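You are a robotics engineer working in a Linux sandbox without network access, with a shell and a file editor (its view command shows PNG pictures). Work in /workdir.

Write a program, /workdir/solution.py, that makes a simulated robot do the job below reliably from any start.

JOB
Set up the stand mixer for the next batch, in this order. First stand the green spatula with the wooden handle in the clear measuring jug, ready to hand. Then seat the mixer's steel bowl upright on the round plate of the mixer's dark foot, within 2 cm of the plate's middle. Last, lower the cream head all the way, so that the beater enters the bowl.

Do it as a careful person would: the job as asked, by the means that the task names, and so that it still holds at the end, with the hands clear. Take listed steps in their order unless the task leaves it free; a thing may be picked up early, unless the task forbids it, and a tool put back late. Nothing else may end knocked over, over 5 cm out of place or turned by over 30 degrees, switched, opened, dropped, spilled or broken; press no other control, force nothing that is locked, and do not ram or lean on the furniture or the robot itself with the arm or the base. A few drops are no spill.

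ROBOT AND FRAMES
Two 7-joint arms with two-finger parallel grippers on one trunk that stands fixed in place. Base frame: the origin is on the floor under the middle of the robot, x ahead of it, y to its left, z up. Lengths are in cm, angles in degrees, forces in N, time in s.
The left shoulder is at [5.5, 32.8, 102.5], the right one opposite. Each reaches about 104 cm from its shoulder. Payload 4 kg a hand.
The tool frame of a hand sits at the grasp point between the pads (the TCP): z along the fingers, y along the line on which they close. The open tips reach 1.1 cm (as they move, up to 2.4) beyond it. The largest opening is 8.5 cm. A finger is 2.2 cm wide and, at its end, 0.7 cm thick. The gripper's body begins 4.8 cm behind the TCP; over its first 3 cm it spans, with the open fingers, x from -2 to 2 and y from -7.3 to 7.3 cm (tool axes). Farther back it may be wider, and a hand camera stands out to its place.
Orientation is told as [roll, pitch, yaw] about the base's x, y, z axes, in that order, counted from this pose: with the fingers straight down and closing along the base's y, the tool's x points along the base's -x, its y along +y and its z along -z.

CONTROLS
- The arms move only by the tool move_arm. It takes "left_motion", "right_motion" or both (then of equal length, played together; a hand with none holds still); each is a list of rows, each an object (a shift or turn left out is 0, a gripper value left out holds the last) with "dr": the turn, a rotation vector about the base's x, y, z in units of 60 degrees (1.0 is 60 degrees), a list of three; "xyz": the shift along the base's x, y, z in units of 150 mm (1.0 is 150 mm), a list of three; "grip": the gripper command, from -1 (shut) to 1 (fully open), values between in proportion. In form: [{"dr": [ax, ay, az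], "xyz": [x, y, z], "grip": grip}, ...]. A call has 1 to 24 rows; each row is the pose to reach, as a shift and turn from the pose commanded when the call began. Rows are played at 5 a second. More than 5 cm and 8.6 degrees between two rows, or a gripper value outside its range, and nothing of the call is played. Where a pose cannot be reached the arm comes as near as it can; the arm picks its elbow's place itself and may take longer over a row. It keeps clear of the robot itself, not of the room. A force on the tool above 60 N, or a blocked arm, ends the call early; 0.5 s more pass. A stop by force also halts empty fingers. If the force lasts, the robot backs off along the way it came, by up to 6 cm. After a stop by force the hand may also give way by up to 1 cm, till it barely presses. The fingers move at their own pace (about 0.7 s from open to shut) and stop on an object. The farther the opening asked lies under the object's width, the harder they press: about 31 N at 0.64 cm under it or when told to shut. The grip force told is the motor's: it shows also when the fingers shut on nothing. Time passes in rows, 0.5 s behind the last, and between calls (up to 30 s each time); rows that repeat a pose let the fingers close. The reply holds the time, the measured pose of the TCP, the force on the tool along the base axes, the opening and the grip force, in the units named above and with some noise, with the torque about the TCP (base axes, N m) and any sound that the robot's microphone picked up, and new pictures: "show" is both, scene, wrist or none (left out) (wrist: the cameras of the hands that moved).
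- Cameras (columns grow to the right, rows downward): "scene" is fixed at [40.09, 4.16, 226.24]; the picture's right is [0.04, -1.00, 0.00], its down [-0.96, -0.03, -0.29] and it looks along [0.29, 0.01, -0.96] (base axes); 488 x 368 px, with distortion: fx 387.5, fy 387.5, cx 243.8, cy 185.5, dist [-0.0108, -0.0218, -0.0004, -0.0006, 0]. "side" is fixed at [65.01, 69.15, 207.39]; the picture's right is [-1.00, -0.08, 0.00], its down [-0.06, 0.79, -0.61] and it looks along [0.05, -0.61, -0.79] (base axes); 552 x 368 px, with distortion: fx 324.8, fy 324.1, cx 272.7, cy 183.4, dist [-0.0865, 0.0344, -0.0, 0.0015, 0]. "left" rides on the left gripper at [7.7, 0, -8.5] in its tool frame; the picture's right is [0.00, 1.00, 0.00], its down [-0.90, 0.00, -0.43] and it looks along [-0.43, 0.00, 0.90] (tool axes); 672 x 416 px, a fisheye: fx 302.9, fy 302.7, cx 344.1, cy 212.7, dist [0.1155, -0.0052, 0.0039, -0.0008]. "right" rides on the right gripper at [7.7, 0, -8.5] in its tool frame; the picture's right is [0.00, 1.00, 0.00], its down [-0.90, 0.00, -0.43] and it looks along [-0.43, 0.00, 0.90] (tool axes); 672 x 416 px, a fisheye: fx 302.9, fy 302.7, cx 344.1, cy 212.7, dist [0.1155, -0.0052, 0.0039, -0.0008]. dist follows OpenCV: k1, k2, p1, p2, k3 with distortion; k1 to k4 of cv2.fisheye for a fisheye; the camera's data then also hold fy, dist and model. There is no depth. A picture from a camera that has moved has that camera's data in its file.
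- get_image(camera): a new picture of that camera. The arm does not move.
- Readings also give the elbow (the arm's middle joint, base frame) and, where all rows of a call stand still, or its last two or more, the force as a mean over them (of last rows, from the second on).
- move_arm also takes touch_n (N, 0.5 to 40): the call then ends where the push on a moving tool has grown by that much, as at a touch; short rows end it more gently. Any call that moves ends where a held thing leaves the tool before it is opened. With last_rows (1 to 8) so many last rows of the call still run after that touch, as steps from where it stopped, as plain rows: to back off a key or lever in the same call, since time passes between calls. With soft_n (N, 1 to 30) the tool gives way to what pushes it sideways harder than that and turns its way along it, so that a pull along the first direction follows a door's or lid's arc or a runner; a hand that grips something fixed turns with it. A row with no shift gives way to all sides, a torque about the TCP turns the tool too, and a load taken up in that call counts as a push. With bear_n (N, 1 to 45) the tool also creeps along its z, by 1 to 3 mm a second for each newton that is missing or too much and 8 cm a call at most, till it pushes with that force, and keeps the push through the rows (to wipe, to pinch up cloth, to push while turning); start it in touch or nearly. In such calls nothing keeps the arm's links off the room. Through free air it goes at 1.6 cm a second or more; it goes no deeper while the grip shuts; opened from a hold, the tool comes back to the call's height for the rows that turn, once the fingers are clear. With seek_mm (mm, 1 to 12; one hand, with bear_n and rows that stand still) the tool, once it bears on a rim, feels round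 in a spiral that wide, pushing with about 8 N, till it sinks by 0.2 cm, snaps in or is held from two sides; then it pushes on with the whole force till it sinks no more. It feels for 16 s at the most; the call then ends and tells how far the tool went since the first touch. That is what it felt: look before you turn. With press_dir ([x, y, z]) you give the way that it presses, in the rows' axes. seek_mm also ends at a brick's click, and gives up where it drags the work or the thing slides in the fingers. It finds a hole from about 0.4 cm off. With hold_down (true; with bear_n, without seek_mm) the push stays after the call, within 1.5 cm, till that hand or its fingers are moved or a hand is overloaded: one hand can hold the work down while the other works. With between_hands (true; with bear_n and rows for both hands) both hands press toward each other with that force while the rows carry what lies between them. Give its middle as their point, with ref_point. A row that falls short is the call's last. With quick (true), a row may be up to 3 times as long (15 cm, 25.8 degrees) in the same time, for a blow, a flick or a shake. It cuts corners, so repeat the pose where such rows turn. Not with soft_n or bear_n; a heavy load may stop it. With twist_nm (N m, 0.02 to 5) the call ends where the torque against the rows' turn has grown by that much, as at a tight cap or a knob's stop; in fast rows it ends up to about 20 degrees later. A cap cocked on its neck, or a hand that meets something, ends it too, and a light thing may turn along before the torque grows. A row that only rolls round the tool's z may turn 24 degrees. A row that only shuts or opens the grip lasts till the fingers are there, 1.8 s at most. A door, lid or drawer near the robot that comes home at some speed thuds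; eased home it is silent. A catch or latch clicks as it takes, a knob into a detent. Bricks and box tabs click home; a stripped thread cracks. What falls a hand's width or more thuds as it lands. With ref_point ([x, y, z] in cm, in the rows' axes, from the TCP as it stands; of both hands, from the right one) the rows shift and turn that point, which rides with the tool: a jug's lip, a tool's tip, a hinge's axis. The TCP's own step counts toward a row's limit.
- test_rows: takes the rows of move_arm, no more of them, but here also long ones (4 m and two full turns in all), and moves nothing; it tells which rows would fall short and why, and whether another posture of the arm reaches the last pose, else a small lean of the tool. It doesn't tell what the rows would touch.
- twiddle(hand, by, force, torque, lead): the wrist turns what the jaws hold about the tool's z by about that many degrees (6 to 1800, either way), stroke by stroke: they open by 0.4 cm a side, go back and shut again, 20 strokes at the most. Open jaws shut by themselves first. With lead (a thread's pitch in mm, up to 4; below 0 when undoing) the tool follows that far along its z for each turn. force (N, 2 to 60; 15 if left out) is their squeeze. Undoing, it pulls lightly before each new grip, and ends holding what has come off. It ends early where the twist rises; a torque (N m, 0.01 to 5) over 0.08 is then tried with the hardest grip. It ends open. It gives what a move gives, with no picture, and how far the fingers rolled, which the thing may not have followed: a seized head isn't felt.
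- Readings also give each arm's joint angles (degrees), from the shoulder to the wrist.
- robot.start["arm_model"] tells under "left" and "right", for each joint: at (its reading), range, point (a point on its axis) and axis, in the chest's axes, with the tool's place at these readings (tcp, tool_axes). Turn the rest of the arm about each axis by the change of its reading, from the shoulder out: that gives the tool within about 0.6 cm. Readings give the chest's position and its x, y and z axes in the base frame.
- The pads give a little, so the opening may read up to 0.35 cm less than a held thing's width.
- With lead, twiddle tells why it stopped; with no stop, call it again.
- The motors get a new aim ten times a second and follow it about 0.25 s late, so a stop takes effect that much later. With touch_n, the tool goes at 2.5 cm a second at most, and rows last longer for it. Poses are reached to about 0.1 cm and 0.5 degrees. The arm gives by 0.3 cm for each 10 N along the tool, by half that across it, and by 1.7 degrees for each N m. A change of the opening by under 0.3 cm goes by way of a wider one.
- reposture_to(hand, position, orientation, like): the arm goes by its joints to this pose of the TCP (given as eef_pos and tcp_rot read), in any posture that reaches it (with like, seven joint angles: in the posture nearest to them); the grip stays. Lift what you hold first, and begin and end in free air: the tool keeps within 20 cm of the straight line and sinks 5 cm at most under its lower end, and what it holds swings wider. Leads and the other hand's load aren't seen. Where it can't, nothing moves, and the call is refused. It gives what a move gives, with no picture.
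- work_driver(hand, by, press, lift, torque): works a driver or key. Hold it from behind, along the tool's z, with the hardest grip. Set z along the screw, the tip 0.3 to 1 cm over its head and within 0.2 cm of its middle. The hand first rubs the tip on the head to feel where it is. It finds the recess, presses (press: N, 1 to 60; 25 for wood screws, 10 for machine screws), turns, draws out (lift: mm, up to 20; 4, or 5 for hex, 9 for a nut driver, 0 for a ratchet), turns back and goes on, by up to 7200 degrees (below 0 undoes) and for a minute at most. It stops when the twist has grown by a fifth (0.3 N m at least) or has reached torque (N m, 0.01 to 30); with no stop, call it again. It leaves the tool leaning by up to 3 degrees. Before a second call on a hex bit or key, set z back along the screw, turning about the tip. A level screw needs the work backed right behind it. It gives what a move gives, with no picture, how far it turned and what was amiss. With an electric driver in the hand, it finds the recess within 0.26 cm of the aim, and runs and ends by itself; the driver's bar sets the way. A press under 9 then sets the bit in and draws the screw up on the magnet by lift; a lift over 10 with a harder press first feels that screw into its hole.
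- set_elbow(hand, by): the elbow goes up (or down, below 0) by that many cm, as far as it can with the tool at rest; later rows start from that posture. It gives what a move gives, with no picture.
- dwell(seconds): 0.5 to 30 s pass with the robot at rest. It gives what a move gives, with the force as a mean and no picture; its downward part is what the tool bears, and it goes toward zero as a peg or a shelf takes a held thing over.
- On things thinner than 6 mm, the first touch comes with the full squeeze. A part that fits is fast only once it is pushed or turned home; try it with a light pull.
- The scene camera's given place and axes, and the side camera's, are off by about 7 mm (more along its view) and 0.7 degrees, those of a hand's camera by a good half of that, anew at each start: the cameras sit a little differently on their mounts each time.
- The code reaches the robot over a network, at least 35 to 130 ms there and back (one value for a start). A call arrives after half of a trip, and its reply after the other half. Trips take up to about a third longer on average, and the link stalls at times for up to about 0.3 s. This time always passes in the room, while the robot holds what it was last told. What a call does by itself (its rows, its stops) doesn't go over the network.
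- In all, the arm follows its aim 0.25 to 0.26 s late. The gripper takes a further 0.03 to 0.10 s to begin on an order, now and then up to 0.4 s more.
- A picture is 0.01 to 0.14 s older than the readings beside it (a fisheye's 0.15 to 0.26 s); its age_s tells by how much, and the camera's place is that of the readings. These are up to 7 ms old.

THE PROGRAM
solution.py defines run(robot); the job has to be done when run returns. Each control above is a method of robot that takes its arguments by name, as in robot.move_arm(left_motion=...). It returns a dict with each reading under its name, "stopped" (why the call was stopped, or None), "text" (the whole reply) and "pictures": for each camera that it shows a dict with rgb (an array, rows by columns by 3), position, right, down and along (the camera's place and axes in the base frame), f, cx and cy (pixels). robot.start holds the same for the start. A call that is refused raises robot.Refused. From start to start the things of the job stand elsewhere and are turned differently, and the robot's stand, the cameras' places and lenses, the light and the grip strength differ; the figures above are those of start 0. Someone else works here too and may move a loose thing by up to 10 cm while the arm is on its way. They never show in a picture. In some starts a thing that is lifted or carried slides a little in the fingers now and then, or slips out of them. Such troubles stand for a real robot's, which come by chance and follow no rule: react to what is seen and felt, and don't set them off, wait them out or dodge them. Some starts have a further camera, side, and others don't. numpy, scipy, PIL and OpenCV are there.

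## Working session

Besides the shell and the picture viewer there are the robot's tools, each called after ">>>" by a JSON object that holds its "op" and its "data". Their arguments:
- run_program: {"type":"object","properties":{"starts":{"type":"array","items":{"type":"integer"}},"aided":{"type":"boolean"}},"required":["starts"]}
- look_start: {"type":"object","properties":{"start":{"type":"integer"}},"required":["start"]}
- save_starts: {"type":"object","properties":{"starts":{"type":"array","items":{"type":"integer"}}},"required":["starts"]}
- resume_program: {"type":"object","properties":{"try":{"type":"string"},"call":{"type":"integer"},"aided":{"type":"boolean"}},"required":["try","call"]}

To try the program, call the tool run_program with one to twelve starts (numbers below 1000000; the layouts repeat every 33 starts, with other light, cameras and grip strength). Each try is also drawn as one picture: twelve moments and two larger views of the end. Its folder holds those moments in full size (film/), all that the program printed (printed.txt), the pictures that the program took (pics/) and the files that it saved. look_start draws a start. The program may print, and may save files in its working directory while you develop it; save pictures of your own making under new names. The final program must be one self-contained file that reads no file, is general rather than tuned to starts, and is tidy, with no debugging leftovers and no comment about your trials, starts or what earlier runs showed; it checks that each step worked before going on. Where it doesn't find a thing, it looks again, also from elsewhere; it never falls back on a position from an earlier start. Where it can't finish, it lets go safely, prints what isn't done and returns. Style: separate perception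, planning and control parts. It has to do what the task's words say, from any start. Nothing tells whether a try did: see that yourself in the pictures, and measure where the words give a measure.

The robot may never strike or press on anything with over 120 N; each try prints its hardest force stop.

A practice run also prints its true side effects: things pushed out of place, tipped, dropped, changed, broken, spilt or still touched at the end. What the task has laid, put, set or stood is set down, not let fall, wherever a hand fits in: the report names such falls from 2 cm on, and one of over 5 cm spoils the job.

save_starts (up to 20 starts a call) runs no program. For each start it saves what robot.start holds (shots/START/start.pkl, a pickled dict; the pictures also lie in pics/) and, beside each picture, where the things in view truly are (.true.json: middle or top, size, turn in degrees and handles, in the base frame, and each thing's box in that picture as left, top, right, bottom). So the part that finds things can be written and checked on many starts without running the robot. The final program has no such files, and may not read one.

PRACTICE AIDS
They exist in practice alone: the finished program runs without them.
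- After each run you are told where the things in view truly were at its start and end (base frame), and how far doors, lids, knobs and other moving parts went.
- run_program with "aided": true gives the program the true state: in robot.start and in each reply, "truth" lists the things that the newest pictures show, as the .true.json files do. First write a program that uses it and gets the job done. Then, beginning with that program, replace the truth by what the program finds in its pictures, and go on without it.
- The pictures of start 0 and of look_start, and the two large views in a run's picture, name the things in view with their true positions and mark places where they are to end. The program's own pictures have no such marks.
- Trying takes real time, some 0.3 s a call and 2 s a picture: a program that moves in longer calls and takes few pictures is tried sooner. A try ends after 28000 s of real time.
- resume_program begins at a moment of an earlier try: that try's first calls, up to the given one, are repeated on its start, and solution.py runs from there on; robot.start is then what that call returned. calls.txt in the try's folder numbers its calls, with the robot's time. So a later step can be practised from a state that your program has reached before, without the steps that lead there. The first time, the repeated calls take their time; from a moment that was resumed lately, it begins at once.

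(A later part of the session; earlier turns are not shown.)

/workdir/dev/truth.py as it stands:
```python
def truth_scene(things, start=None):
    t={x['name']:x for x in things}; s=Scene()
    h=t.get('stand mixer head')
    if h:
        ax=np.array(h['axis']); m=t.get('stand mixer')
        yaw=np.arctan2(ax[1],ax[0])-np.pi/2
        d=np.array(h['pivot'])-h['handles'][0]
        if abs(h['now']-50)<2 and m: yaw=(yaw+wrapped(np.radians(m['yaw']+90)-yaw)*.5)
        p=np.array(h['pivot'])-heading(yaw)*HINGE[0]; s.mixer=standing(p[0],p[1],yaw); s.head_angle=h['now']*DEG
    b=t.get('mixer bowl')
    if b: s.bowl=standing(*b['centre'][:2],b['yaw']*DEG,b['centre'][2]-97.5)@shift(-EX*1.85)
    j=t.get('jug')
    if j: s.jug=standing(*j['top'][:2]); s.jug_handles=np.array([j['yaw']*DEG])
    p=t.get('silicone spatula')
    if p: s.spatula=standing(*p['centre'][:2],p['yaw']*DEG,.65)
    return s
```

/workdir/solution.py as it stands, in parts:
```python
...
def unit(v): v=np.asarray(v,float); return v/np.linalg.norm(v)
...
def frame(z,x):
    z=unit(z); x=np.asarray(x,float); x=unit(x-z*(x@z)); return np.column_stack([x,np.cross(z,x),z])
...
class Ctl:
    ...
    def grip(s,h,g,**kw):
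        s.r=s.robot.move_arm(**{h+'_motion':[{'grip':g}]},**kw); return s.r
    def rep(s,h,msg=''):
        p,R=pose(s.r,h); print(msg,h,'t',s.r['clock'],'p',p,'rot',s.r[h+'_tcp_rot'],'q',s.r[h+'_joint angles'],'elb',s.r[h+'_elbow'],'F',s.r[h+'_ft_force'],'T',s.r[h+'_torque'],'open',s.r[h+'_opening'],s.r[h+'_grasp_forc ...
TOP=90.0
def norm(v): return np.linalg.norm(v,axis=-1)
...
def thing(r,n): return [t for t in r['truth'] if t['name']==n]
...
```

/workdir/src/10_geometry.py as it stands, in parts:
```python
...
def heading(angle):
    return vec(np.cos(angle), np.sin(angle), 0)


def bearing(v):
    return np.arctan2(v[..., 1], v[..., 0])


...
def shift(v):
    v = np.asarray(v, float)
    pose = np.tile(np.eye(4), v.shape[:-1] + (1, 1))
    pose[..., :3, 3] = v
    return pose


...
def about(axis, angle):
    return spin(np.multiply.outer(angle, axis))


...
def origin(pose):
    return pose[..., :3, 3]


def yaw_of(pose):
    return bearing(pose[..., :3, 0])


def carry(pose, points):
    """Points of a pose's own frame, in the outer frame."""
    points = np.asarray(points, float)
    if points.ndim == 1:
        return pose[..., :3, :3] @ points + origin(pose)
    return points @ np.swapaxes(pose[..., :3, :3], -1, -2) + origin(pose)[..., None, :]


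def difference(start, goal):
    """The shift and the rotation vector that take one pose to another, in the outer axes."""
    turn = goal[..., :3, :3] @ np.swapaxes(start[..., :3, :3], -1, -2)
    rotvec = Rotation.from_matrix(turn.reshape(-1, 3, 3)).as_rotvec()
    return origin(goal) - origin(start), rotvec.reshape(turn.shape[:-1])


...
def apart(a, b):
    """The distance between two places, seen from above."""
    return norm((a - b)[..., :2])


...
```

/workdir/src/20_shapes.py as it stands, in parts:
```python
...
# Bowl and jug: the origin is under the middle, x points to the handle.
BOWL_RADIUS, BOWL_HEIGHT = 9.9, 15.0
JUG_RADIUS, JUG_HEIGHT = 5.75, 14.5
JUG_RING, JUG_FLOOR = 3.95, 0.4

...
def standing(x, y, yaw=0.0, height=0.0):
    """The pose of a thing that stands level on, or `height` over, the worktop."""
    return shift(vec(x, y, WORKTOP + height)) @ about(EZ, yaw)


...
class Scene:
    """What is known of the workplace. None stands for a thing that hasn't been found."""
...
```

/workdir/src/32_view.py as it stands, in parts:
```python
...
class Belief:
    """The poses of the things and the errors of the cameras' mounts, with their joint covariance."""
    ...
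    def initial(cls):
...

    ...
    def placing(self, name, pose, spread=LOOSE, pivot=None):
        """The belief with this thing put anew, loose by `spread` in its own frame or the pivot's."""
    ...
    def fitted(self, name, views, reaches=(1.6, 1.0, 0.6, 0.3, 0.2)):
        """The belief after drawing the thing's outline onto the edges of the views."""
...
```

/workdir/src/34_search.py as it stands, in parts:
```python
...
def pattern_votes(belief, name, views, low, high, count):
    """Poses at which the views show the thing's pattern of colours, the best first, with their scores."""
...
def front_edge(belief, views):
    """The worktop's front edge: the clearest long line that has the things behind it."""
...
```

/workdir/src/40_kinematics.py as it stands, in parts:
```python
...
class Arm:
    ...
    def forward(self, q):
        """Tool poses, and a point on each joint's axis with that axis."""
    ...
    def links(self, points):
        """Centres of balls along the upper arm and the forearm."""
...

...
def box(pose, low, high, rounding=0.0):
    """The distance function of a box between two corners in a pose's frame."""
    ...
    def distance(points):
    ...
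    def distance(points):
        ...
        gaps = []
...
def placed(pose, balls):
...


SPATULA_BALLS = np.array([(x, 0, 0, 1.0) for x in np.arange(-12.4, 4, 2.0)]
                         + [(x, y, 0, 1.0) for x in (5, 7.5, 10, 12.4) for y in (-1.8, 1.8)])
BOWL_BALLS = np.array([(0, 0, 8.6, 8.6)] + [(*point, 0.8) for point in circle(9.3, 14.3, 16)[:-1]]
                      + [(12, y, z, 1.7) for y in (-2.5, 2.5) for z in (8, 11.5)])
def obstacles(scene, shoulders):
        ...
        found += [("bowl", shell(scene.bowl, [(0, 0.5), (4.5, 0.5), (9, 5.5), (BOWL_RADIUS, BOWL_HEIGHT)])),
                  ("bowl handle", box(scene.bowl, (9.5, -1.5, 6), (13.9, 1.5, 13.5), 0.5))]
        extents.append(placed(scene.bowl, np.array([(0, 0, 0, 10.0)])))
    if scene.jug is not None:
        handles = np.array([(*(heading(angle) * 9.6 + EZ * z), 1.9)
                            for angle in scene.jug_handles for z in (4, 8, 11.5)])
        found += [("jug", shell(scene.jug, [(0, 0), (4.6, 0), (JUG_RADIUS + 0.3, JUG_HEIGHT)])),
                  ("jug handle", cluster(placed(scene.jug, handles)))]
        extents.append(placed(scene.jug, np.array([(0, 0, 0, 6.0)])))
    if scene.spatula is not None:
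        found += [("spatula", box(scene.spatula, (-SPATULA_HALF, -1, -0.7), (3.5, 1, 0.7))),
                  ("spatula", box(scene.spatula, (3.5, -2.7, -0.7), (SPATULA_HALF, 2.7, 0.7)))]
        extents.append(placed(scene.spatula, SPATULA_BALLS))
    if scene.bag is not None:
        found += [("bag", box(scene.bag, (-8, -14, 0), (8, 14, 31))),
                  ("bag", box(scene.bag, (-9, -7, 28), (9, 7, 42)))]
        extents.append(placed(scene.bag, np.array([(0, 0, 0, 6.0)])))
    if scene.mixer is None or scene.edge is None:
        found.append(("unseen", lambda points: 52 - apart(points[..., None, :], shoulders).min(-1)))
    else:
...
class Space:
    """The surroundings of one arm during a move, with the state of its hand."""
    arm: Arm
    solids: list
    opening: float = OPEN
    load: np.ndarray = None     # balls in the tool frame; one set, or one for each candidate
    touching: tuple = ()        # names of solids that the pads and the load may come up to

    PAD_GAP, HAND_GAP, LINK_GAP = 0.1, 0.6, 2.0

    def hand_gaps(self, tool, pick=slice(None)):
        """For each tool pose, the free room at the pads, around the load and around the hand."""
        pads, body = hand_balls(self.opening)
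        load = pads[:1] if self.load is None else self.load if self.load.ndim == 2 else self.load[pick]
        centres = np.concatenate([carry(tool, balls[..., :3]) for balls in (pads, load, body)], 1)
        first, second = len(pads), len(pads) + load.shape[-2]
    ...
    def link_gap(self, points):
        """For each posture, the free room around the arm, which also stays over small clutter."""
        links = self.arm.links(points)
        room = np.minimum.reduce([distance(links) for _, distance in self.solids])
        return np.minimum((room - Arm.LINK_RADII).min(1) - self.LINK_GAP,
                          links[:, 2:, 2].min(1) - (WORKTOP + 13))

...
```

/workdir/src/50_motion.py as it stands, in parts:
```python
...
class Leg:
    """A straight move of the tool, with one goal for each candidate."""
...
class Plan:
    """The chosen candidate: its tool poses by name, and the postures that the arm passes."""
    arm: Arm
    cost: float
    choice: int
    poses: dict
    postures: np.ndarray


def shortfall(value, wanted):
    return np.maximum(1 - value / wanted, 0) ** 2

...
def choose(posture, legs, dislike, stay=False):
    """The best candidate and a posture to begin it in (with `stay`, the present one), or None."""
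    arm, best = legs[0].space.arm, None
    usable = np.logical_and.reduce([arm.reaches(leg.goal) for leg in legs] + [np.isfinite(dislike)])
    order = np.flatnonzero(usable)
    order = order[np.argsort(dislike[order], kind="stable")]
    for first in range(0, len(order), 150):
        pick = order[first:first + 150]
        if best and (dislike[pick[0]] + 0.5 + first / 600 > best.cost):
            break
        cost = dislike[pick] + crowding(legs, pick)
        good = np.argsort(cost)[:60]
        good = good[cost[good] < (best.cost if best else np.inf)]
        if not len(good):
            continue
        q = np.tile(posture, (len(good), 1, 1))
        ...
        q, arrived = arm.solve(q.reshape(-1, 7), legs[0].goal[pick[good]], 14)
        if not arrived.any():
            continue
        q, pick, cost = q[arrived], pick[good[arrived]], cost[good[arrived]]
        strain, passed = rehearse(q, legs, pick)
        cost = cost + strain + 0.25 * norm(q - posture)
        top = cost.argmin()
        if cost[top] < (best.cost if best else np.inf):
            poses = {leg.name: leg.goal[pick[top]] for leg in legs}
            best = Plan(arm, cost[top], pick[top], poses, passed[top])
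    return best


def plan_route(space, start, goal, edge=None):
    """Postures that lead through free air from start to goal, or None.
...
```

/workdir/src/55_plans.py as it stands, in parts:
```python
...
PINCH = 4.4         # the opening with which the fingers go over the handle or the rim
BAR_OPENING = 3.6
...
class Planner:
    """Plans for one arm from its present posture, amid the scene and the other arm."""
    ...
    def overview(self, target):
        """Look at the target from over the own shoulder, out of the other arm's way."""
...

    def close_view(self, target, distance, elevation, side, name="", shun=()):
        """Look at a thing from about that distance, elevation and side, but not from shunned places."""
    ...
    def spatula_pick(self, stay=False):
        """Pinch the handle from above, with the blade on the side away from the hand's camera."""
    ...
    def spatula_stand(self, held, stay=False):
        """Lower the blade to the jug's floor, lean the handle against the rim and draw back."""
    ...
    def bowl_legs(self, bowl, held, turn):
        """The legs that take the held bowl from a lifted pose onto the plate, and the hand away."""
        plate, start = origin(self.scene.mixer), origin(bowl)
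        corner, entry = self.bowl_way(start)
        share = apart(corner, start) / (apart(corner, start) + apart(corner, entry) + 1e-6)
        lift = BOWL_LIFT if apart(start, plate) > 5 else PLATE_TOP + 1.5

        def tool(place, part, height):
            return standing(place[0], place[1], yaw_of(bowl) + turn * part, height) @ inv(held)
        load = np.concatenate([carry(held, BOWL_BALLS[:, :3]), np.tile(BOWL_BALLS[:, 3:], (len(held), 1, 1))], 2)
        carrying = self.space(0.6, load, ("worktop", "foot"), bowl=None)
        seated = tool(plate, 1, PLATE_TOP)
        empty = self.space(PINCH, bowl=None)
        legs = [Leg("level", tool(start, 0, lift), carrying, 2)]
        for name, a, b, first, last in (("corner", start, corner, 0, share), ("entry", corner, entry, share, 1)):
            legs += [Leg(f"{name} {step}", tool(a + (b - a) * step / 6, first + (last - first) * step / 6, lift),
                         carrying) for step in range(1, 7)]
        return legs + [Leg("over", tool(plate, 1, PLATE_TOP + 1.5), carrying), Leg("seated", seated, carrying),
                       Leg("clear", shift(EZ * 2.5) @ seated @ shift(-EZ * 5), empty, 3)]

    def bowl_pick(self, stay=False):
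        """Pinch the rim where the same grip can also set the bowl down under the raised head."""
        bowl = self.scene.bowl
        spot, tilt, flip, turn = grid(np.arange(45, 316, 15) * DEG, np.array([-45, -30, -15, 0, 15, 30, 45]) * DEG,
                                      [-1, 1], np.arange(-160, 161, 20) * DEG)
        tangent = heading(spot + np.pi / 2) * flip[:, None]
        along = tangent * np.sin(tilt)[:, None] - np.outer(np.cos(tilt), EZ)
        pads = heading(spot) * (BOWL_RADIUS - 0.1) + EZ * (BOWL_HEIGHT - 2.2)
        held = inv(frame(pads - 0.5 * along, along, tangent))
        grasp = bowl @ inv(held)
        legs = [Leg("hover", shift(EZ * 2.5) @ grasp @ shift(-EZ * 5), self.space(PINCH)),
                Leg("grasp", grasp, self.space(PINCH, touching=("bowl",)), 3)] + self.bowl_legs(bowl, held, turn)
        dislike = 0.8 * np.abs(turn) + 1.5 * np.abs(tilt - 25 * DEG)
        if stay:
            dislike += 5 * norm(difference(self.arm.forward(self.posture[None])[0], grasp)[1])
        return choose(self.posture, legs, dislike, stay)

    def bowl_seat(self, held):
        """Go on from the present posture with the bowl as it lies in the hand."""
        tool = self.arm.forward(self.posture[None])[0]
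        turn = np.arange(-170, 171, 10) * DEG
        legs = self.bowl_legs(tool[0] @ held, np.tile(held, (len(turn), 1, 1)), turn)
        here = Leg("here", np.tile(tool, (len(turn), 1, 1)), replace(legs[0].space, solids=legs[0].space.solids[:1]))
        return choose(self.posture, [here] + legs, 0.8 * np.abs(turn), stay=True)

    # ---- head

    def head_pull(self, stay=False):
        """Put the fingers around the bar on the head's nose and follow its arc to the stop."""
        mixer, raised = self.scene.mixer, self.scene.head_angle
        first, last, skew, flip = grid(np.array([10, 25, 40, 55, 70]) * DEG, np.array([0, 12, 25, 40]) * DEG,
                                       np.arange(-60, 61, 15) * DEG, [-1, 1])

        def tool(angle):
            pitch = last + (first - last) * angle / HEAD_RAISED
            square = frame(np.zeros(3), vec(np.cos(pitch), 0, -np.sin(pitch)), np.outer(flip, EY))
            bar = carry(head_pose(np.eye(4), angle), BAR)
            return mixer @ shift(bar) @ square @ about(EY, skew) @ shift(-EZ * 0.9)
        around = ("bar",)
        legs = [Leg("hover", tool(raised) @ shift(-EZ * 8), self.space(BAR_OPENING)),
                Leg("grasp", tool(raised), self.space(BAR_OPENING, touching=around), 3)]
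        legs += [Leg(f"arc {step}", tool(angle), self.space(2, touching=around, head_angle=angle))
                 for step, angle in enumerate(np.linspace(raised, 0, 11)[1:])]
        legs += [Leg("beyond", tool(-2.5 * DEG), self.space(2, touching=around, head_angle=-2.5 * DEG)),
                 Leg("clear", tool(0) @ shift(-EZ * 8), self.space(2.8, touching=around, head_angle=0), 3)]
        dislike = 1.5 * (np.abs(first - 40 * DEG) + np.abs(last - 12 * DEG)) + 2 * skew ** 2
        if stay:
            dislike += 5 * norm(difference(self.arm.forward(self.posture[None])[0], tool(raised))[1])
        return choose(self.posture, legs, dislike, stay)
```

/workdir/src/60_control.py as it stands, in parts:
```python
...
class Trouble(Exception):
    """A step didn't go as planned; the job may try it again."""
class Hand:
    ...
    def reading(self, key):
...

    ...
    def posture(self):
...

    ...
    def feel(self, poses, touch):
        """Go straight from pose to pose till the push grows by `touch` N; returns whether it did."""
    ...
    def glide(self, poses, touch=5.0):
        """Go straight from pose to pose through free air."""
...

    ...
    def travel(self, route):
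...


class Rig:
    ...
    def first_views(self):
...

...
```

```bash
cd /workdir
python3 - <<'EOF'
import re
p='src/50_motion.py'; s=open(p).read()
s=s.replace('''    arm, best = legs[0].space.arm, None
    usable =''','''    arm, best = legs[0].space.arm, None
    if stay:
        here = np.repeat(arm.forward(posture[None])[0], len(dislike), 0)
        dislike = dislike + 5 * norm(difference(here, legs[0].goal)[1])
        legs = [Leg("here", here, Space(arm, [])), replace(legs[0], steps=4)] + legs[1:]
    usable =''')
s=s.replace("for leg in legs}\n            best","for leg in legs[stay:]}\n            best")
open(p,'w').write(s)
p='src/40_kinematics.py'; s=open(p).read()
s=s.replace("room = np.minimum.reduce([distance(links) for _, distance in self.solids])","room = np.minimum.reduce([links[..., 2] - WORKTOP] + [distance(links) for _, distance in self.solids])")
s=s.replace('''        extents.append(placed(scene.jug, np.array([(0, 0, 0, 6.0)])))
''','''        extents.append(placed(scene.jug, np.array([(0, 0, 0, 6.0)])))
    elif scene.edge is not None:
        found.append(("unseen", box(scene.edge, (0, -300, -9), (300, 300, JUG_HEIGHT + 1))))
''')
open(p,'w').write(s)
p='src/55_plans.py'; s=open(p).read()
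s=re.sub(r"        if stay:\n            dislike \+= 5 .*\n","",s)
s=s.replace('''        dislike = 0.8 * np.abs(turn) + 1.5 * np.abs(tilt - 25 * DEG)
        return choose(self.posture, legs, dislike, stay)''','''        return choose(self.posture, legs, 0.8 * np.abs(turn) + 1.5 * np.abs(tilt - 25 * DEG), stay)''')
a=s.index('        tool = self.arm.forward(self.posture[None])[0]\n        turn'); b=s.index('    # ---- head')
s=s[:a]+'''        turn = np.arange(-170, 171, 10) * DEG
        legs = self.bowl_legs(self.scene.bowl, np.tile(held, (len(turn), 1, 1)), turn)
        return choose(self.posture, legs, 0.8 * np.abs(turn), stay=True)

'''+s[b:]
s=s.replace('''    poses: dict
    postures: np.ndarray
''','''    poses: dict
    postures: np.ndarray
''')
open(p,'w').write(s)
p='src/50_motion.py'; s=open(p).read()
s=s.replace('''    arm: Arm
    cost: float
    choice: int
    poses: dict
    postures: np.ndarray
''','''    cost: float
    poses: dict
    postures: np.ndarray

    def stretch(self, first, last):
        names = list(self.poses)
        return [self.poses[name] for name in names[names.index(first):names.index(last) + 1]]
''').replace("Plan(arm, cost[top], pick[top], poses, passed[top])","Plan(cost[top], poses, passed[top])")
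open(p,'w').write(s)
EOF
cat > src/70_job.py <<'EOF'


# ======================================================================================
# The job
# ======================================================================================

LOADS = {"spatula": SPATULA_BALLS, "bowl": BOWL_BALLS}
WIDTHS = {"spatula": (1.0, 2.6), "bowl": (0.25, 1.3)}       # openings at which a hand holds the thing
SEAT_TOLERANCE = 1.0
ATTEMPTS = 6


@dataclass
class Hold:
    """A thing in a hand, with its pose in the tool frame and the plan by which it was picked up."""
    hand: Hand
    name: str
    held: np.ndarray
    pick: Plan

    @property
    def pose(self):
        return self.hand.tool @ self.held

    @property
    def firm(self):
        least, most = WIDTHS[self.name]
        return least < self.hand.opening < most


class Job:
    """The steps of the job. Each begins by looking, so it can be tried again after any trouble."""

    def __init__(self, robot):
        self.rig, self.eyes = Rig(robot), Eyes()
        self.hold = self.focus = None
        self.parked = set()

    # ---- getting about

    def planner(self, hand):
        scene = self.eyes.scene()
        if self.hold:
            scene = replace(scene, **{self.hold.name: self.hold.pose})
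        return Planner(hand.arm, hand.posture, scene, self.rig.shoulders, self.rig.other(hand).balls)

    def go(self, hand, plan):
        """Take the hand through free air to the first pose of a plan."""
        if plan is None:
            raise Trouble(f"the {hand.name} arm can't get to where it is needed")
        planner, hold = self.planner(hand), self.hold
        if hold and hold.hand is hand:
            space = planner.space(hand.opening, placed(hold.held, LOADS[hold.name]), **{hold.name: None})
            route = plan_route(space, hand.posture, plan.postures[0], planner.scene.edge)
        else:
            route = plan_route(planner.space(hand.opening), hand.posture, plan.postures[0])
        if route is None:
            raise Trouble(f"there is no free way for the {hand.name} arm")
        self.parked.discard(hand.name)
        hand.travel(route)

    def park(self, *hands):
        """Take the hands out of the way, to where their cameras see the workplace."""
        for hand in hands:
            if hand.name not in self.parked:
                self.go(hand, self.planner(hand).overview(self.focus))
                self.parked.add(hand.name)

    def best_hand(self, cost):
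        """The hand for which `cost`, given its planner, is least."""
        costs = [cost(self.planner(hand)) for hand in self.rig.hands]
        if np.isinf(min(costs)):
            raise Trouble("neither hand can reach")
        return self.rig.hands[np.argmin(costs)]

    def home_in(self, hand, planning, observe):
        """Bring the hand to a plan's hover pose and plan anew from what is seen, till both agree."""
        self.go(hand, planning(self.planner(hand)))
        for _ in range(5):
            observe()
            plan = planning(self.planner(hand), stay=True)
            if plan is None:
                self.go(hand, planning(self.planner(hand)))
                continue
            move, rotvec = difference(hand.tool, plan.poses["hover"])
            hand.glide([plan.poses["hover"]])
            if norm(move) < 1.5 and norm(rotvec) < 8 * DEG:
                return plan
        raise Trouble("what is seen keeps changing")

    # ---- looking

    def look(self, *hands, fixed=False):
        if self.hold:
            self.eyes.put(self.hold.name, self.hold.pose)
        return self.rig.look(*hands, fixed=fixed)

    def watch(self, hand, name, height, distance, elevation, shun=()):
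        """Bring the hand's camera near a thing."""
        target = origin(getattr(self.eyes.scene(), name)) + EZ * height
        self.go(hand, self.planner(hand).close_view(target, distance, elevation,
                                                    bearing(hand.arm.shoulder - target), name, shun))

    def track(self, name, views):
        if not self.eyes.track(name, views):
            raise Trouble(f"the {name} doesn't show where it is expected")

    def locate(self, *names):
        """Make sure where these things are, looking from more and more places if need be."""
        views = []
        for aside in (0, -35, 35):
            target = self.focus + heading(bearing(self.focus) + np.pi / 2) * aside
            for hand in self.rig.hands:
                if aside:
                    self.go(hand, self.planner(hand).overview(target))
                else:
                    self.park(hand)
            views += self.look(*self.rig.hands, fixed=not aside)
            names = [name for name in names if not self.eyes.find(name, views)]
            if not names:
                return views
        raise Trouble(f"the {' and the '.join(names)} can't be found")

    def locate_jug(self, views):
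        """The clear jug shows well only from near and above, so each likely place gets a close look."""
        for place in self.eyes.jug_places(views):
            target = place + EZ * 4
            hand = min(self.rig.hands, key=lambda hand: apart(hand.arm.shoulder, place))
            self.park(self.rig.other(hand))
            self.go(hand, self.planner(hand).close_view(target, 34, 68 * DEG, bearing(hand.arm.shoulder - place),
                                                        "jug"))
            if self.eyes.confirm_jug(place, self.look(hand), views):
                return
        raise Trouble("the jug can't be found")

    # ---- holding

    def pick_up(self, hand, name, planning):
        self.park(self.rig.other(hand))
        hand.grip(PINCH)
        plan = self.home_in(hand, planning, lambda: self.track(name, self.look(hand)))
        touched = hand.feel([plan.poses["grasp"]], touch=4)
        if touched and norm(origin(hand.tool) - origin(plan.poses["grasp"])) > 0.6:
            hand.glide([plan.poses["hover"]], touch=None)
            raise Trouble(f"the fingers met something on their way to the {name}")
        hand.grip(0)
        self.hold = Hold(hand, name, inv(hand.tool) @ getattr(self.eyes.scene(), name), plan)
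        self.check_grip()
        hand.glide([shift(EZ * 2) @ plan.poses["grasp"]], touch=20)

    def check_grip(self, views=None):
        """Make sure that the thing is still in the fingers and, given views, see how it lies there."""
        hold = self.hold
        if not hold.firm:
            raise Trouble(f"the {hold.name} isn't in the fingers")
        if views:
            pose = self.eyes.in_hand(hold.name, hold.pose, hold.hand.tool, views)
            if pose is None:
                raise Trouble(f"the {hold.name} doesn't show in the fingers")
            hold.held = inv(hold.hand.tool) @ pose

    def let_go(self, opening, clear):
        hold, self.hold = self.hold, None
        self.eyes.put(hold.name, hold.pose)
        hold.hand.grip(opening)
        hold.hand.glide([clear])

    def recover(self):
        """After trouble: a hand that has lost its load opens and draws back."""
        if self.hold and not self.hold.firm:
            hand, name = self.hold.hand, self.hold.name
            self.hold = None
            self.eyes.forget(name)
            hand.grip(PINCH)
            hand.feel([shift(EZ * 4) @ hand.tool @ shift(-EZ * 6)], touch=5)

    # ---- the steps

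    def survey(self):
        self.focus = self.eyes.focus(self.rig.first_views())
        views = self.locate("mixer", "bowl", "spatula")
        self.focus = origin(self.eyes.scene().mixer) + EZ * 10
        self.eyes.map_room(views)
        self.locate_jug(views)

    def stand_spatula(self):
        if not self.hold:
            def cost(planner):
                pick = planner.spatula_pick()
                stand = pick and planner.spatula_stand(inv(pick.poses["grasp"]) @ planner.scene.spatula)
                return pick.cost + stand.cost if stand else np.inf
            if self.eyes.scene().spatula is None:
                self.locate("spatula")
            hand = self.best_hand(cost)
            self.pick_up(hand, "spatula", Planner.spatula_pick)
            hand.glide([self.hold.pick.poses["lift"]])
            self.check_grip(self.look(hand))
        hold = self.hold
        hand, watcher = hold.hand, self.rig.other(hold.hand)

        def observe():
            self.check_grip()
            self.watch(watcher, "jug", 7, 42, 60 * DEG)
            views = self.look(watcher, hand, fixed=True)
            self.track("jug", views)
            self.check_grip(views)
        plan = self.home_in(hand, lambda planner, stay=False: planner.spatula_stand(hold.held, stay), observe)
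        touched = hand.feel([shift(-EZ * 1.2) @ plan.poses["down"]], touch=3)
        off = shift(origin(hand.tool) - origin(plan.poses["down"]))
        print("  tip", touched, origin(off))
        self.look(watcher)
        if not touched or off[2, 3] > 1.2:
            hand.glide([plan.poses["hover"]], touch=None)
            raise Trouble("the blade didn't come to rest on the jug's floor")
        off = shift(EZ * 0.15) @ off
        print("  lean", hand.feel([off @ plan.poses["leant"]], touch=3))
        self.let_go(PINCH + 1.5, off @ plan.poses["clear"])
        self.park(hand)
        if not self.eyes.spatula_in_jug(self.look(watcher, hand, fixed=True)):
            raise Trouble("the spatula doesn't stand in the jug")

    def seat_bowl(self):
        if not self.hold:
            self.locate("mixer", "bowl")
            hand = self.best_hand(lambda planner: getattr(planner.bowl_pick(), "cost", np.inf))
            self.pick_up(hand, "bowl", Planner.bowl_pick)
        hold = self.hold
        hand, other = hold.hand, self.rig.other(hold.hand)
        self.check_grip(self.look(hand))
        for _ in range(4):
            plan = self.planner(hand).bowl_seat(hold.held)
            if plan is None:
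                raise Trouble("the bowl can't be brought to the plate with this grip")
            far = apart(origin(hold.pose), origin(self.eyes.scene().mixer))
            hand.glide(plan.stretch("level", "entry 6" if far > 5 else "over"))
            views = self.look(hand, other, fixed=True)
            self.check_grip(views)
            self.track("mixer", views)
            if apart(origin(hold.pose), origin(self.eyes.scene().mixer)) < 0.4:
                break
        plan = self.planner(hand).bowl_seat(hold.held)
        touched = hand.feel([plan.poses["over"], shift(-EZ * 1.0) @ plan.poses["seated"]], touch=4)
        off = origin(hand.tool) - origin(plan.poses["seated"])
        print("  seat", touched, off)
        if not touched or norm(off) > 1.0:
            hand.glide([plan.poses["over"]], touch=None)
            raise Trouble("the bowl didn't come to rest on the plate")
        self.let_go(PINCH, plan.poses["clear"])
        views = self.look(hand, other)
        self.track("bowl", views)
        scene = self.eyes.scene()
        print("  bowl off", apart(origin(scene.bowl), origin(scene.mixer)))
        if apart(origin(scene.bowl), origin(scene.mixer)) > SEAT_TOLERANCE:
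            raise Trouble("the bowl isn't in the plate's middle")

    def lower_head(self):
        self.locate("mixer", "bowl")
        hand = self.best_hand(lambda planner: getattr(planner.head_pull(), "cost", np.inf))
        hand.grip(BAR_OPENING)
        plan = self.home_in(hand, Planner.head_pull, lambda: self.track("mixer", self.look(hand)))
        hand.glide([plan.poses["grasp"]])
        hand.grip(1.7)
        touched = hand.feel(plan.stretch("arc 0", "beyond"), touch=15)
        print("  head", touched, origin(hand.tool) - origin(plan.poses["arc 9"]), hand.reading("ft_force"))
        hand.grip(2.8)
        hand.glide([hand.tool @ shift(-EZ * 8)], touch=10)
        print("  angle", self.eyes.see_head(self.look(hand, self.rig.other(hand), fixed=True)) / DEG)
        self.park(hand)
        self.look(*self.rig.hands, fixed=True)


def run(robot):
    job = Job(robot)
    for step in (job.survey, job.stand_spatula, job.seat_bowl, job.lower_head):
        for _ in range(ATTEMPTS):
            try:
                job.recover()
                step()
                break
            except Trouble as trouble:
                print(f"{step.__name__}: {trouble}")
        else:
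            print("Not done:", step.__name__)
            return
    print("Done.")
EOF
cat > dev/aided.py <<'EOF'

# ---------------- dev: truth eyes
class Eyes:
    truth = {}
    def __init__(self): self.s = Scene(); self.last={}
    def T(self):
        return truth_scene(list(Eyes.truth.values()))
    def scene(self): return self.s
    def focus(self, views): LOG.note('focus',views); return origin(self.T().mixer)+EZ*10
    def upd(self,name):
        new=getattr(self.T(),name); old=getattr(self.s,name)
        if new is not None and old is not None and apart(origin(new),origin(old))>.7: print('   MOVED',name,origin(old),origin(new),(yaw_of(new)-yaw_of(old))/DEG)
        if new is not None: setattr(self.s,name,new)
        if name=='jug': self.s.jug_handles=self.T().jug_handles
        return new is not None
    def find(self,name,views): LOG.note('find '+name,views); return self.upd(name)
    def track(self,name,views): LOG.note('track '+name,views); return self.upd(name)
    def map_room(self,views):
        LOG.note('map_room',views)
        b=Belief.initial()
        for n in ('mixer','bowl'): b=b.placing(n,getattr(self.s,n)).fitted(n,views)
        self.s.edge=front_edge(b,views)
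        c=pattern_votes(b,'bag',views,vec(-20,-125,90),vec(115,125,90),1)
        if c and c[0][1]>.3: self.s.bag=b.placing('bag',c[0][0]).fitted('bag',views).poses['bag']
        print('edge',origin(self.s.edge),yaw_of(self.s.edge)/DEG,'bag',c and (origin(c[0][0]),c[0][1]))
    def jug_places(self,views):
        LOG.note('jug_places',views)
        return [origin(self.T().jug)+vec(1.5,-1,0)]
    def confirm_jug(self,place,views,more): LOG.note('confirm_jug',views,place=place); return self.upd('jug')
    def put(self,name,pose): setattr(self.s,name,pose)
    def forget(self,name): setattr(self.s,name,None)
    def in_hand(self,name,pose,tool,views):
        LOG.note('in_hand '+name,views,pose=pose,tool=tool)
        t=Eyes.truth['silicone spatula' if name=='spatula' else 'mixer bowl']
        if name=='spatula':
            c=np.array(t['centre']); x=unit(c-t['handles'][0]); y=pose[:3,1]; new=frame(c,np.cross(x,y),x)
            new=shift(c-origin(pose))@pose if abs(x@pose[:3,0])>np.cos(3*DEG) else new
        else:
            c=np.array(t['centre']); new=pose
            ax=tool[:3,1]*0+unit(np.cross(EZ,origin(pose)-origin(tool)))
            g=origin(tool); best=min(((norm(carry(shift(g)@about(ax,a)@shift(-g)@pose,vec(1.85,0,7.5))-c),a) for a in np.arange(-12,12,.5)*DEG))
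            new=shift(g)@about(ax,best[1])@shift(-g)@pose; new=shift(c-carry(new,vec(1.85,0,7.5)))@new
        d=difference(pose,new); print('   in hand',name,d[0],d[1]/DEG,'tilt',t['tilt'])
        return new
    def spatula_in_jug(self,views):
        LOG.note('spatula_in_jug',views,pose=self.s.spatula); print('   ',Eyes.truth['silicone spatula'],Eyes.truth['jug']); return True
    def see_head(self,views):
        LOG.note('see_head',views); self.s.head_angle=self.T().head_angle; return self.s.head_angle
EOF
cat > dev/logger.py <<'EOF'

# ---------------- dev: logging
import pickle, time
np.set_printoptions(precision=2,suppress=True,linewidth=160)
class Log:
    def __init__(s): s.views=[]; s.notes=[]; s.truth={}
    def note(s,what,views,**kw): s.notes.append((what,[v.number for v in views],dict(s.truth),kw))
    def save(s): pickle.dump((s.views,s.notes),open('log.pkl','wb'))
LOG=Log()
_view=Rig.view
def view(self,camera,picture):
    v=_view(self,camera,picture); v.number=len(LOG.views)
    own=[h.opening for h in self.hands if h.name==camera]
    d={k:x for k,x in picture.items() if k!='rgb'}; d['png']=cv2.imencode('.png',np.asarray(picture['rgb']))[1].tobytes()
    LOG.views.append(dict(camera=camera,picture=d,balls=np.vstack([h.balls for h in self.hands if h.name!=camera]),own=own,truth=dict(LOG.truth),tools={h.name:h.tool for h in self.hands}))
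    return v
Rig.view=view
class Spy:
    def __init__(s,robot): s.r=robot; s.start=robot.start; s.Refused=robot.Refused; s.n=0; s.take(robot.start); s.clock=0
    def take(s,r):
        t=r.get('truth')
        if isinstance(t,dict): t=t.get('things',t)
        for x in t or []: LOG.truth[x['name']]=x
        s.clock=r.get('clock',getattr(s,'clock',0))
    def __getattr__(s,k):
        def f(**kw):
            s.n+=1
            try: r=getattr(s.r,k)(**kw)
            except s.Refused as e: print(f'   [{s.n}] refused {k}',str(e)[:150]); raise
            s.take(r)
            if r.get('stopped'): print(f'   [{s.n}] {k} stopped:',r['stopped'][:200])
            if 'icrophone' in r.get('text','') or 'sound' in r.get('text',''): print(f'   [{s.n}] SOUND',[l for l in r['text'].split('\n') if 'icrophone' in l or 'sound' in l])
            return r
        return f
def timed(name):
    f=getattr(Job,name)
    def g(self,*a,**k):
        print(f'== {name} call {self.rig.robot.n} t={self.rig.robot.clock:.0f} cpu={time.process_time():.0f}'); return f(self,*a,**k)
    g.__name__=name; setattr(Job,name,g)
for n in ('survey','stand_spatula','seat_bowl','lower_head'): timed(n)
_run=run
def run(robot):
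    if hasattr(Eyes,'truth'): Eyes.truth=LOG.truth
    spy=Spy(robot)
    try: _run(spy)
    finally: LOG.save(); print(f'== end call {spy.n} t={spy.clock:.0f} cpu={time.process_time():.0f} pictures {len(LOG.views)}')
EOF
cat > dev/build.sh <<'EOF'
#!/bin/bash
cd /workdir
case $1 in
 truth) cat src/*.py dev/truth.py dev/aided.py dev/logger.py > solution.py;;
 log) cat src/*.py dev/logger.py > solution.py;;
 *) cat src/*.py > solution.py;;
esac
python3 -c "import ast;ast.parse(open('solution.py').read())" && wc -l solution.py
EOF
chmod +x dev/build.sh; dev/build.sh truth; grep -n "truth" dev/ex[1-4].py | head -5
```

```text
1784 solution.py
dev/ex1.py:3:    print(robot.start.get('truth'))
dev/ex3.py:30:    c.grip('right',0.5); c.r=robot.dwell(seconds=1); print(robot.get_image(camera='left')['truth']);robot.get_image(camera='right')
dev/ex3.py:31:    c.line('right',keys[2][0],R2); print(c.r['text']);print(robot.get_image(camera='left')['truth']);robot.get_image(camera='right');robot.get_image(camera='scene')
```

>>> {"op": "run_program", "data": {"starts": [0], "aided": true}}

```text
start 0: the program ran to its end; ended at 216 s after 140 calls; force stops 0; side effects: none; picture: runs/008_start0/film.png
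truly, at the start (base frame, cm): silicone spatula middle [59.8, -18.5, 90.6], turned 102.0 degrees; jug top [79.9, -25.9, 90.4], turned 155.0 degrees; mixer bowl middle [83.3, 34.3, 97.5], turned 0.0 degrees; stand mixer middle [84.7, 5.0, 101.2], turned -90.0 degrees; stand mixer head middle [94.3, 5.0, 126.2], turned to 50.0 degrees (shut 0.0, open 50.0)
truly, at the end (base frame, cm): silicone spatula middle [82.0, -22.2, 102.6], turned -120.0 degrees; jug top [79.9, -25.9, 90.4], turned 155.0 degrees; mixer bowl middle [78.3, 2.8, 101.6], turned -78.0 degrees; stand mixer middle [84.7, 5.0, 101.2], turned -90.0 degrees; stand mixer head middle [85.8, 5.0, 118.6], turned to -0.0 degrees (shut 0.0, open 50.0)
truly, parts that move: stand mixer head turns from 0 (shut) to 50 (open) degrees: 50 at the start, -0 to 50 on the way, -0 at the end; dial turns from 0 (shut) to 355 (open) degrees: 0 at the start, 0 to 0 on the way, 0 at the end; stand mixer beater turns from 0 (shut) to 180 (open) degrees: 0 at the start, 0 to 0 on the way, 0 at the end; stand mixer speed dial turns from 0 (shut) to 120 (open) degrees: 0 at the start, 0 to 0 on the way, 0 at the end; top grey unit drawer slides from 0 (shut) to 475 (open) mm: 0 at the start, 0 to 0 on the way, 0 at the end; right dry goods cupboard sliding door slides from 0 (shut) to 440 (open) mm: 0 at the start, 0 to 0 on the way, 0 at the end
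== survey call 0 t=0 cpu=0
edge [54.59 -0.76 90.  ] -0.7934651259144511 bag (array([ 95.  , -51.25,  90.  ]), np.float32(0.73099524))
== stand_spatula call 22 t=37 cpu=4
   in hand spatula [-0.01 -0.04 -0.01] [0. 0. 0.] tilt 0
   in hand spatula [ 0.11 -0.24 -0.01] [0. 0. 0.] tilt 92
   in hand spatula [-0.42 -0.62  0.52] [0. 0. 0.] tilt 88
   [63] move_arm stopped: stopped in row 7 (right hand): the force on the tool changed by as much as was asked; the commanded pose now lies on the row's line, as far along as the tool got
  tip True [-0.08  0.11  0.03]
   [65] move_arm stopped: stopped in row 2 (right hand): the force on the tool changed by as much as was asked; the commanded pose now lies on the row's line, as far along as the tool got
  lean True
    {'name': 'silicone spatula', 'centre': [82.0, -22.2, 102.6], 'size': [26.6, 5.4, 1.3], 'yaw': -120.0, 'tilt': 66, 'foot_top_z': [90.1, 115.1], 'handles': [[83.0, -20.4, 107.1]]} {'name': 'jug', 'top': [79.9, -25.9, 90.4], 'size': [7.2, 7.2], 'yaw': 155.0}
== seat_bowl call 75 t=115 cpu=7
   in hand bowl [-0.59 -0.3   0.04] [-0.5   0.02  0.  ] tilt 2
   in hand bowl [-0.06 -0.1  -0.2 ] [-0.2   0.98 -0.  ] tilt 2
   in hand bowl [-0.04 -0.12  0.05] [0. 0. 0.] tilt 3
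   [103] move_arm stopped: stopped in row 2 (left hand): the force on the tool changed by as much as was asked; the commanded pose now lies on the row's line, as far along as the tool got
  seat True [-0.03  0.    0.1 ]
  bowl off 0.40711411424066796
== lower_head call 107 t=163 cpu=10
  head False [-0.27  0.09 -0.4 ] [ 5.8  0.3 12.6]
  angle -0.0
Done.
== end call 140 t=216 cpu=11 pictures 53
```

View /workdir/runs/008_start0/film.png

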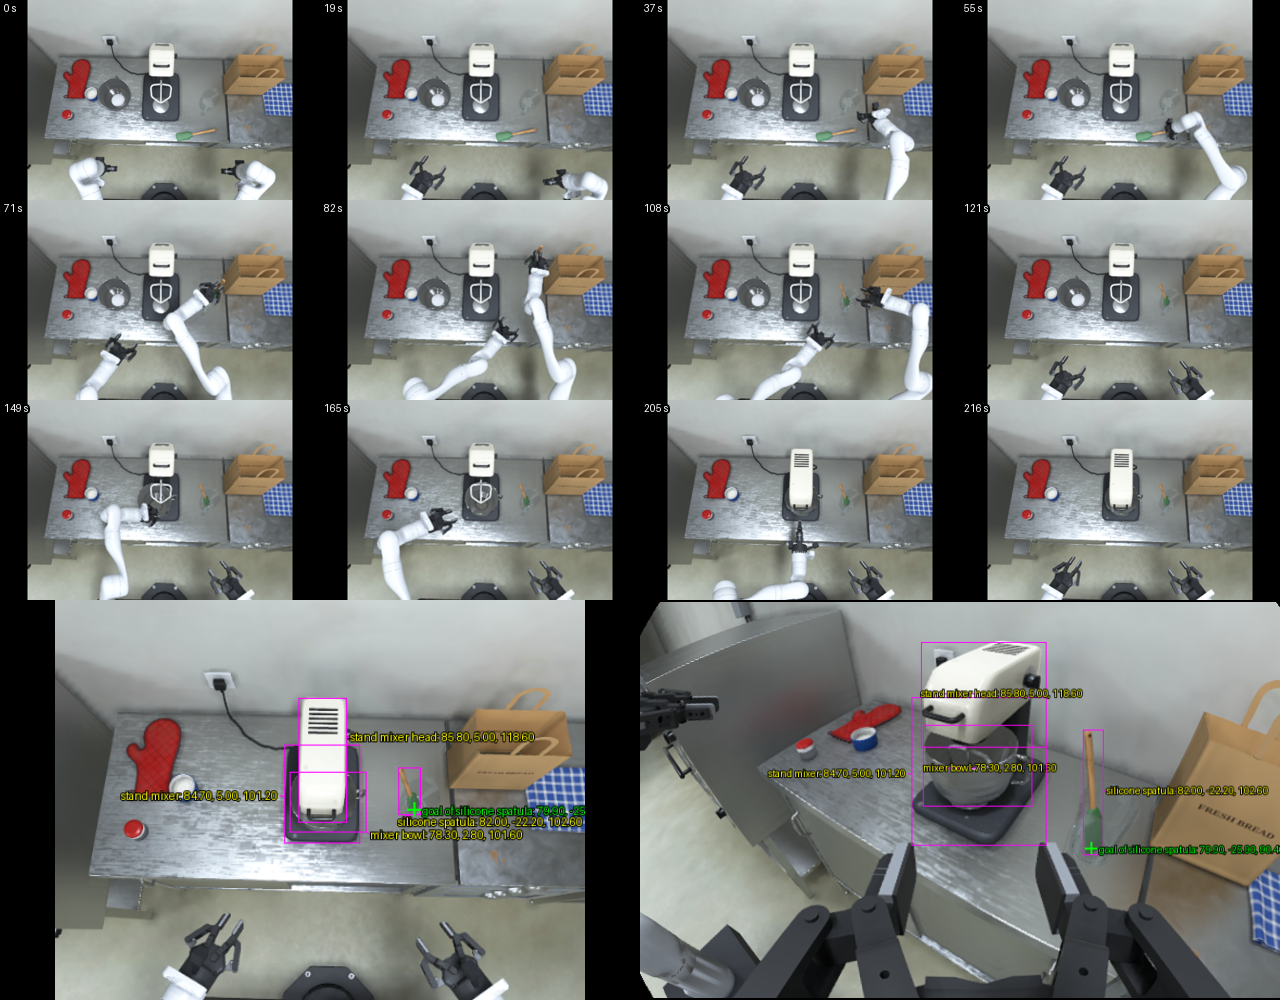

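```bash
cd /workdir; ls -la runs/008_start0; du -sh runs/008_start0
```

```text
total 18464
drwxr-xr-x 4 agent agent     4096 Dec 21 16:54 .
drwxr-xr-x 8 agent agent     4096 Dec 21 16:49 ..
-rw-r--r-- 1 agent agent     3067 Jan  1  1970 calls.txt
drwxr-xr-x 2 agent agent     4096 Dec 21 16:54 film
-rw-r--r-- 1 agent agent  1348559 Jan  1  1970 film.png
-rw-r--r-- 1 agent agent 17440719 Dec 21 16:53 log.pkl
drwxr-xr-x 2 agent agent     4096 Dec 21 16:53 pics
-rw-r--r-- 1 agent agent     1632 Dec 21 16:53 printed.txt
-rw-r--r-- 1 agent agent    86175 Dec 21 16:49 solution.py
37M	runs/008_start0
```

```bash
cd /workdir
python3 - <<'EOF'
p='src/20_shapes.py'; s=open(p).read()
s=s.replace('''BOWL_RADIUS, BOWL_HEIGHT = 9.9, 15.0
''','''BOWL_RADIUS, BOWL_HEIGHT = 9.9, 15.0
BOWL_MIDDLE = EX * 0.7      # between its axis and the middle of its outline with the handle
''')
open(p,'w').write(s)
p='src/55_plans.py'; s=open(p).read()
s=s.replace("plate, start = origin(self.scene.mixer), origin(bowl)\n","plate, start = origin(self.scene.mixer), carry(bowl, BOWL_MIDDLE)\n")
s=s.replace("return standing(place[0], place[1], yaw_of(bowl) + turn * part, height) @ inv(held)","return standing(*place[:2], yaw_of(bowl) + turn * part, height) @ shift(-BOWL_MIDDLE) @ inv(held)")
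s=s.replace('''Leg("beyond", tool(-2.5 * DEG), self.space(2, touching=around, head_angle=-2.5 * DEG)),''','''Leg("beyond", tool(-4 * DEG), self.space(2, touching=around, head_angle=-4 * DEG)),''')
open(p,'w').write(s)
p='src/70_job.py'; s=open(p).read()
s=s.replace("apart(origin(hold.pose), origin(self.eyes.scene().mixer))","off_centre(hold.pose, self.eyes.scene().mixer)")
s=s.replace("apart(origin(scene.bowl), origin(scene.mixer))","off_centre(scene.bowl, scene.mixer)")
s=s.replace('''            if plan is None:
                self.go(hand, planning''','''            print("  home", plan and (plan.cost, difference(hand.tool, plan.poses["hover"])))
            if plan is None:
                self.go(hand, planning''')
open(p,'w').write(s)
p='src/20_shapes.py'; s=open(p).read()
s=s.replace('''@dataclass
class Scene:''','''def off_centre(bowl, mixer):
    return apart(carry(bowl, BOWL_MIDDLE), origin(mixer))


@dataclass
class Scene:''')
open(p,'w').write(s)
EOF
dev/build.sh truth
```

```text
1790 solution.py
```

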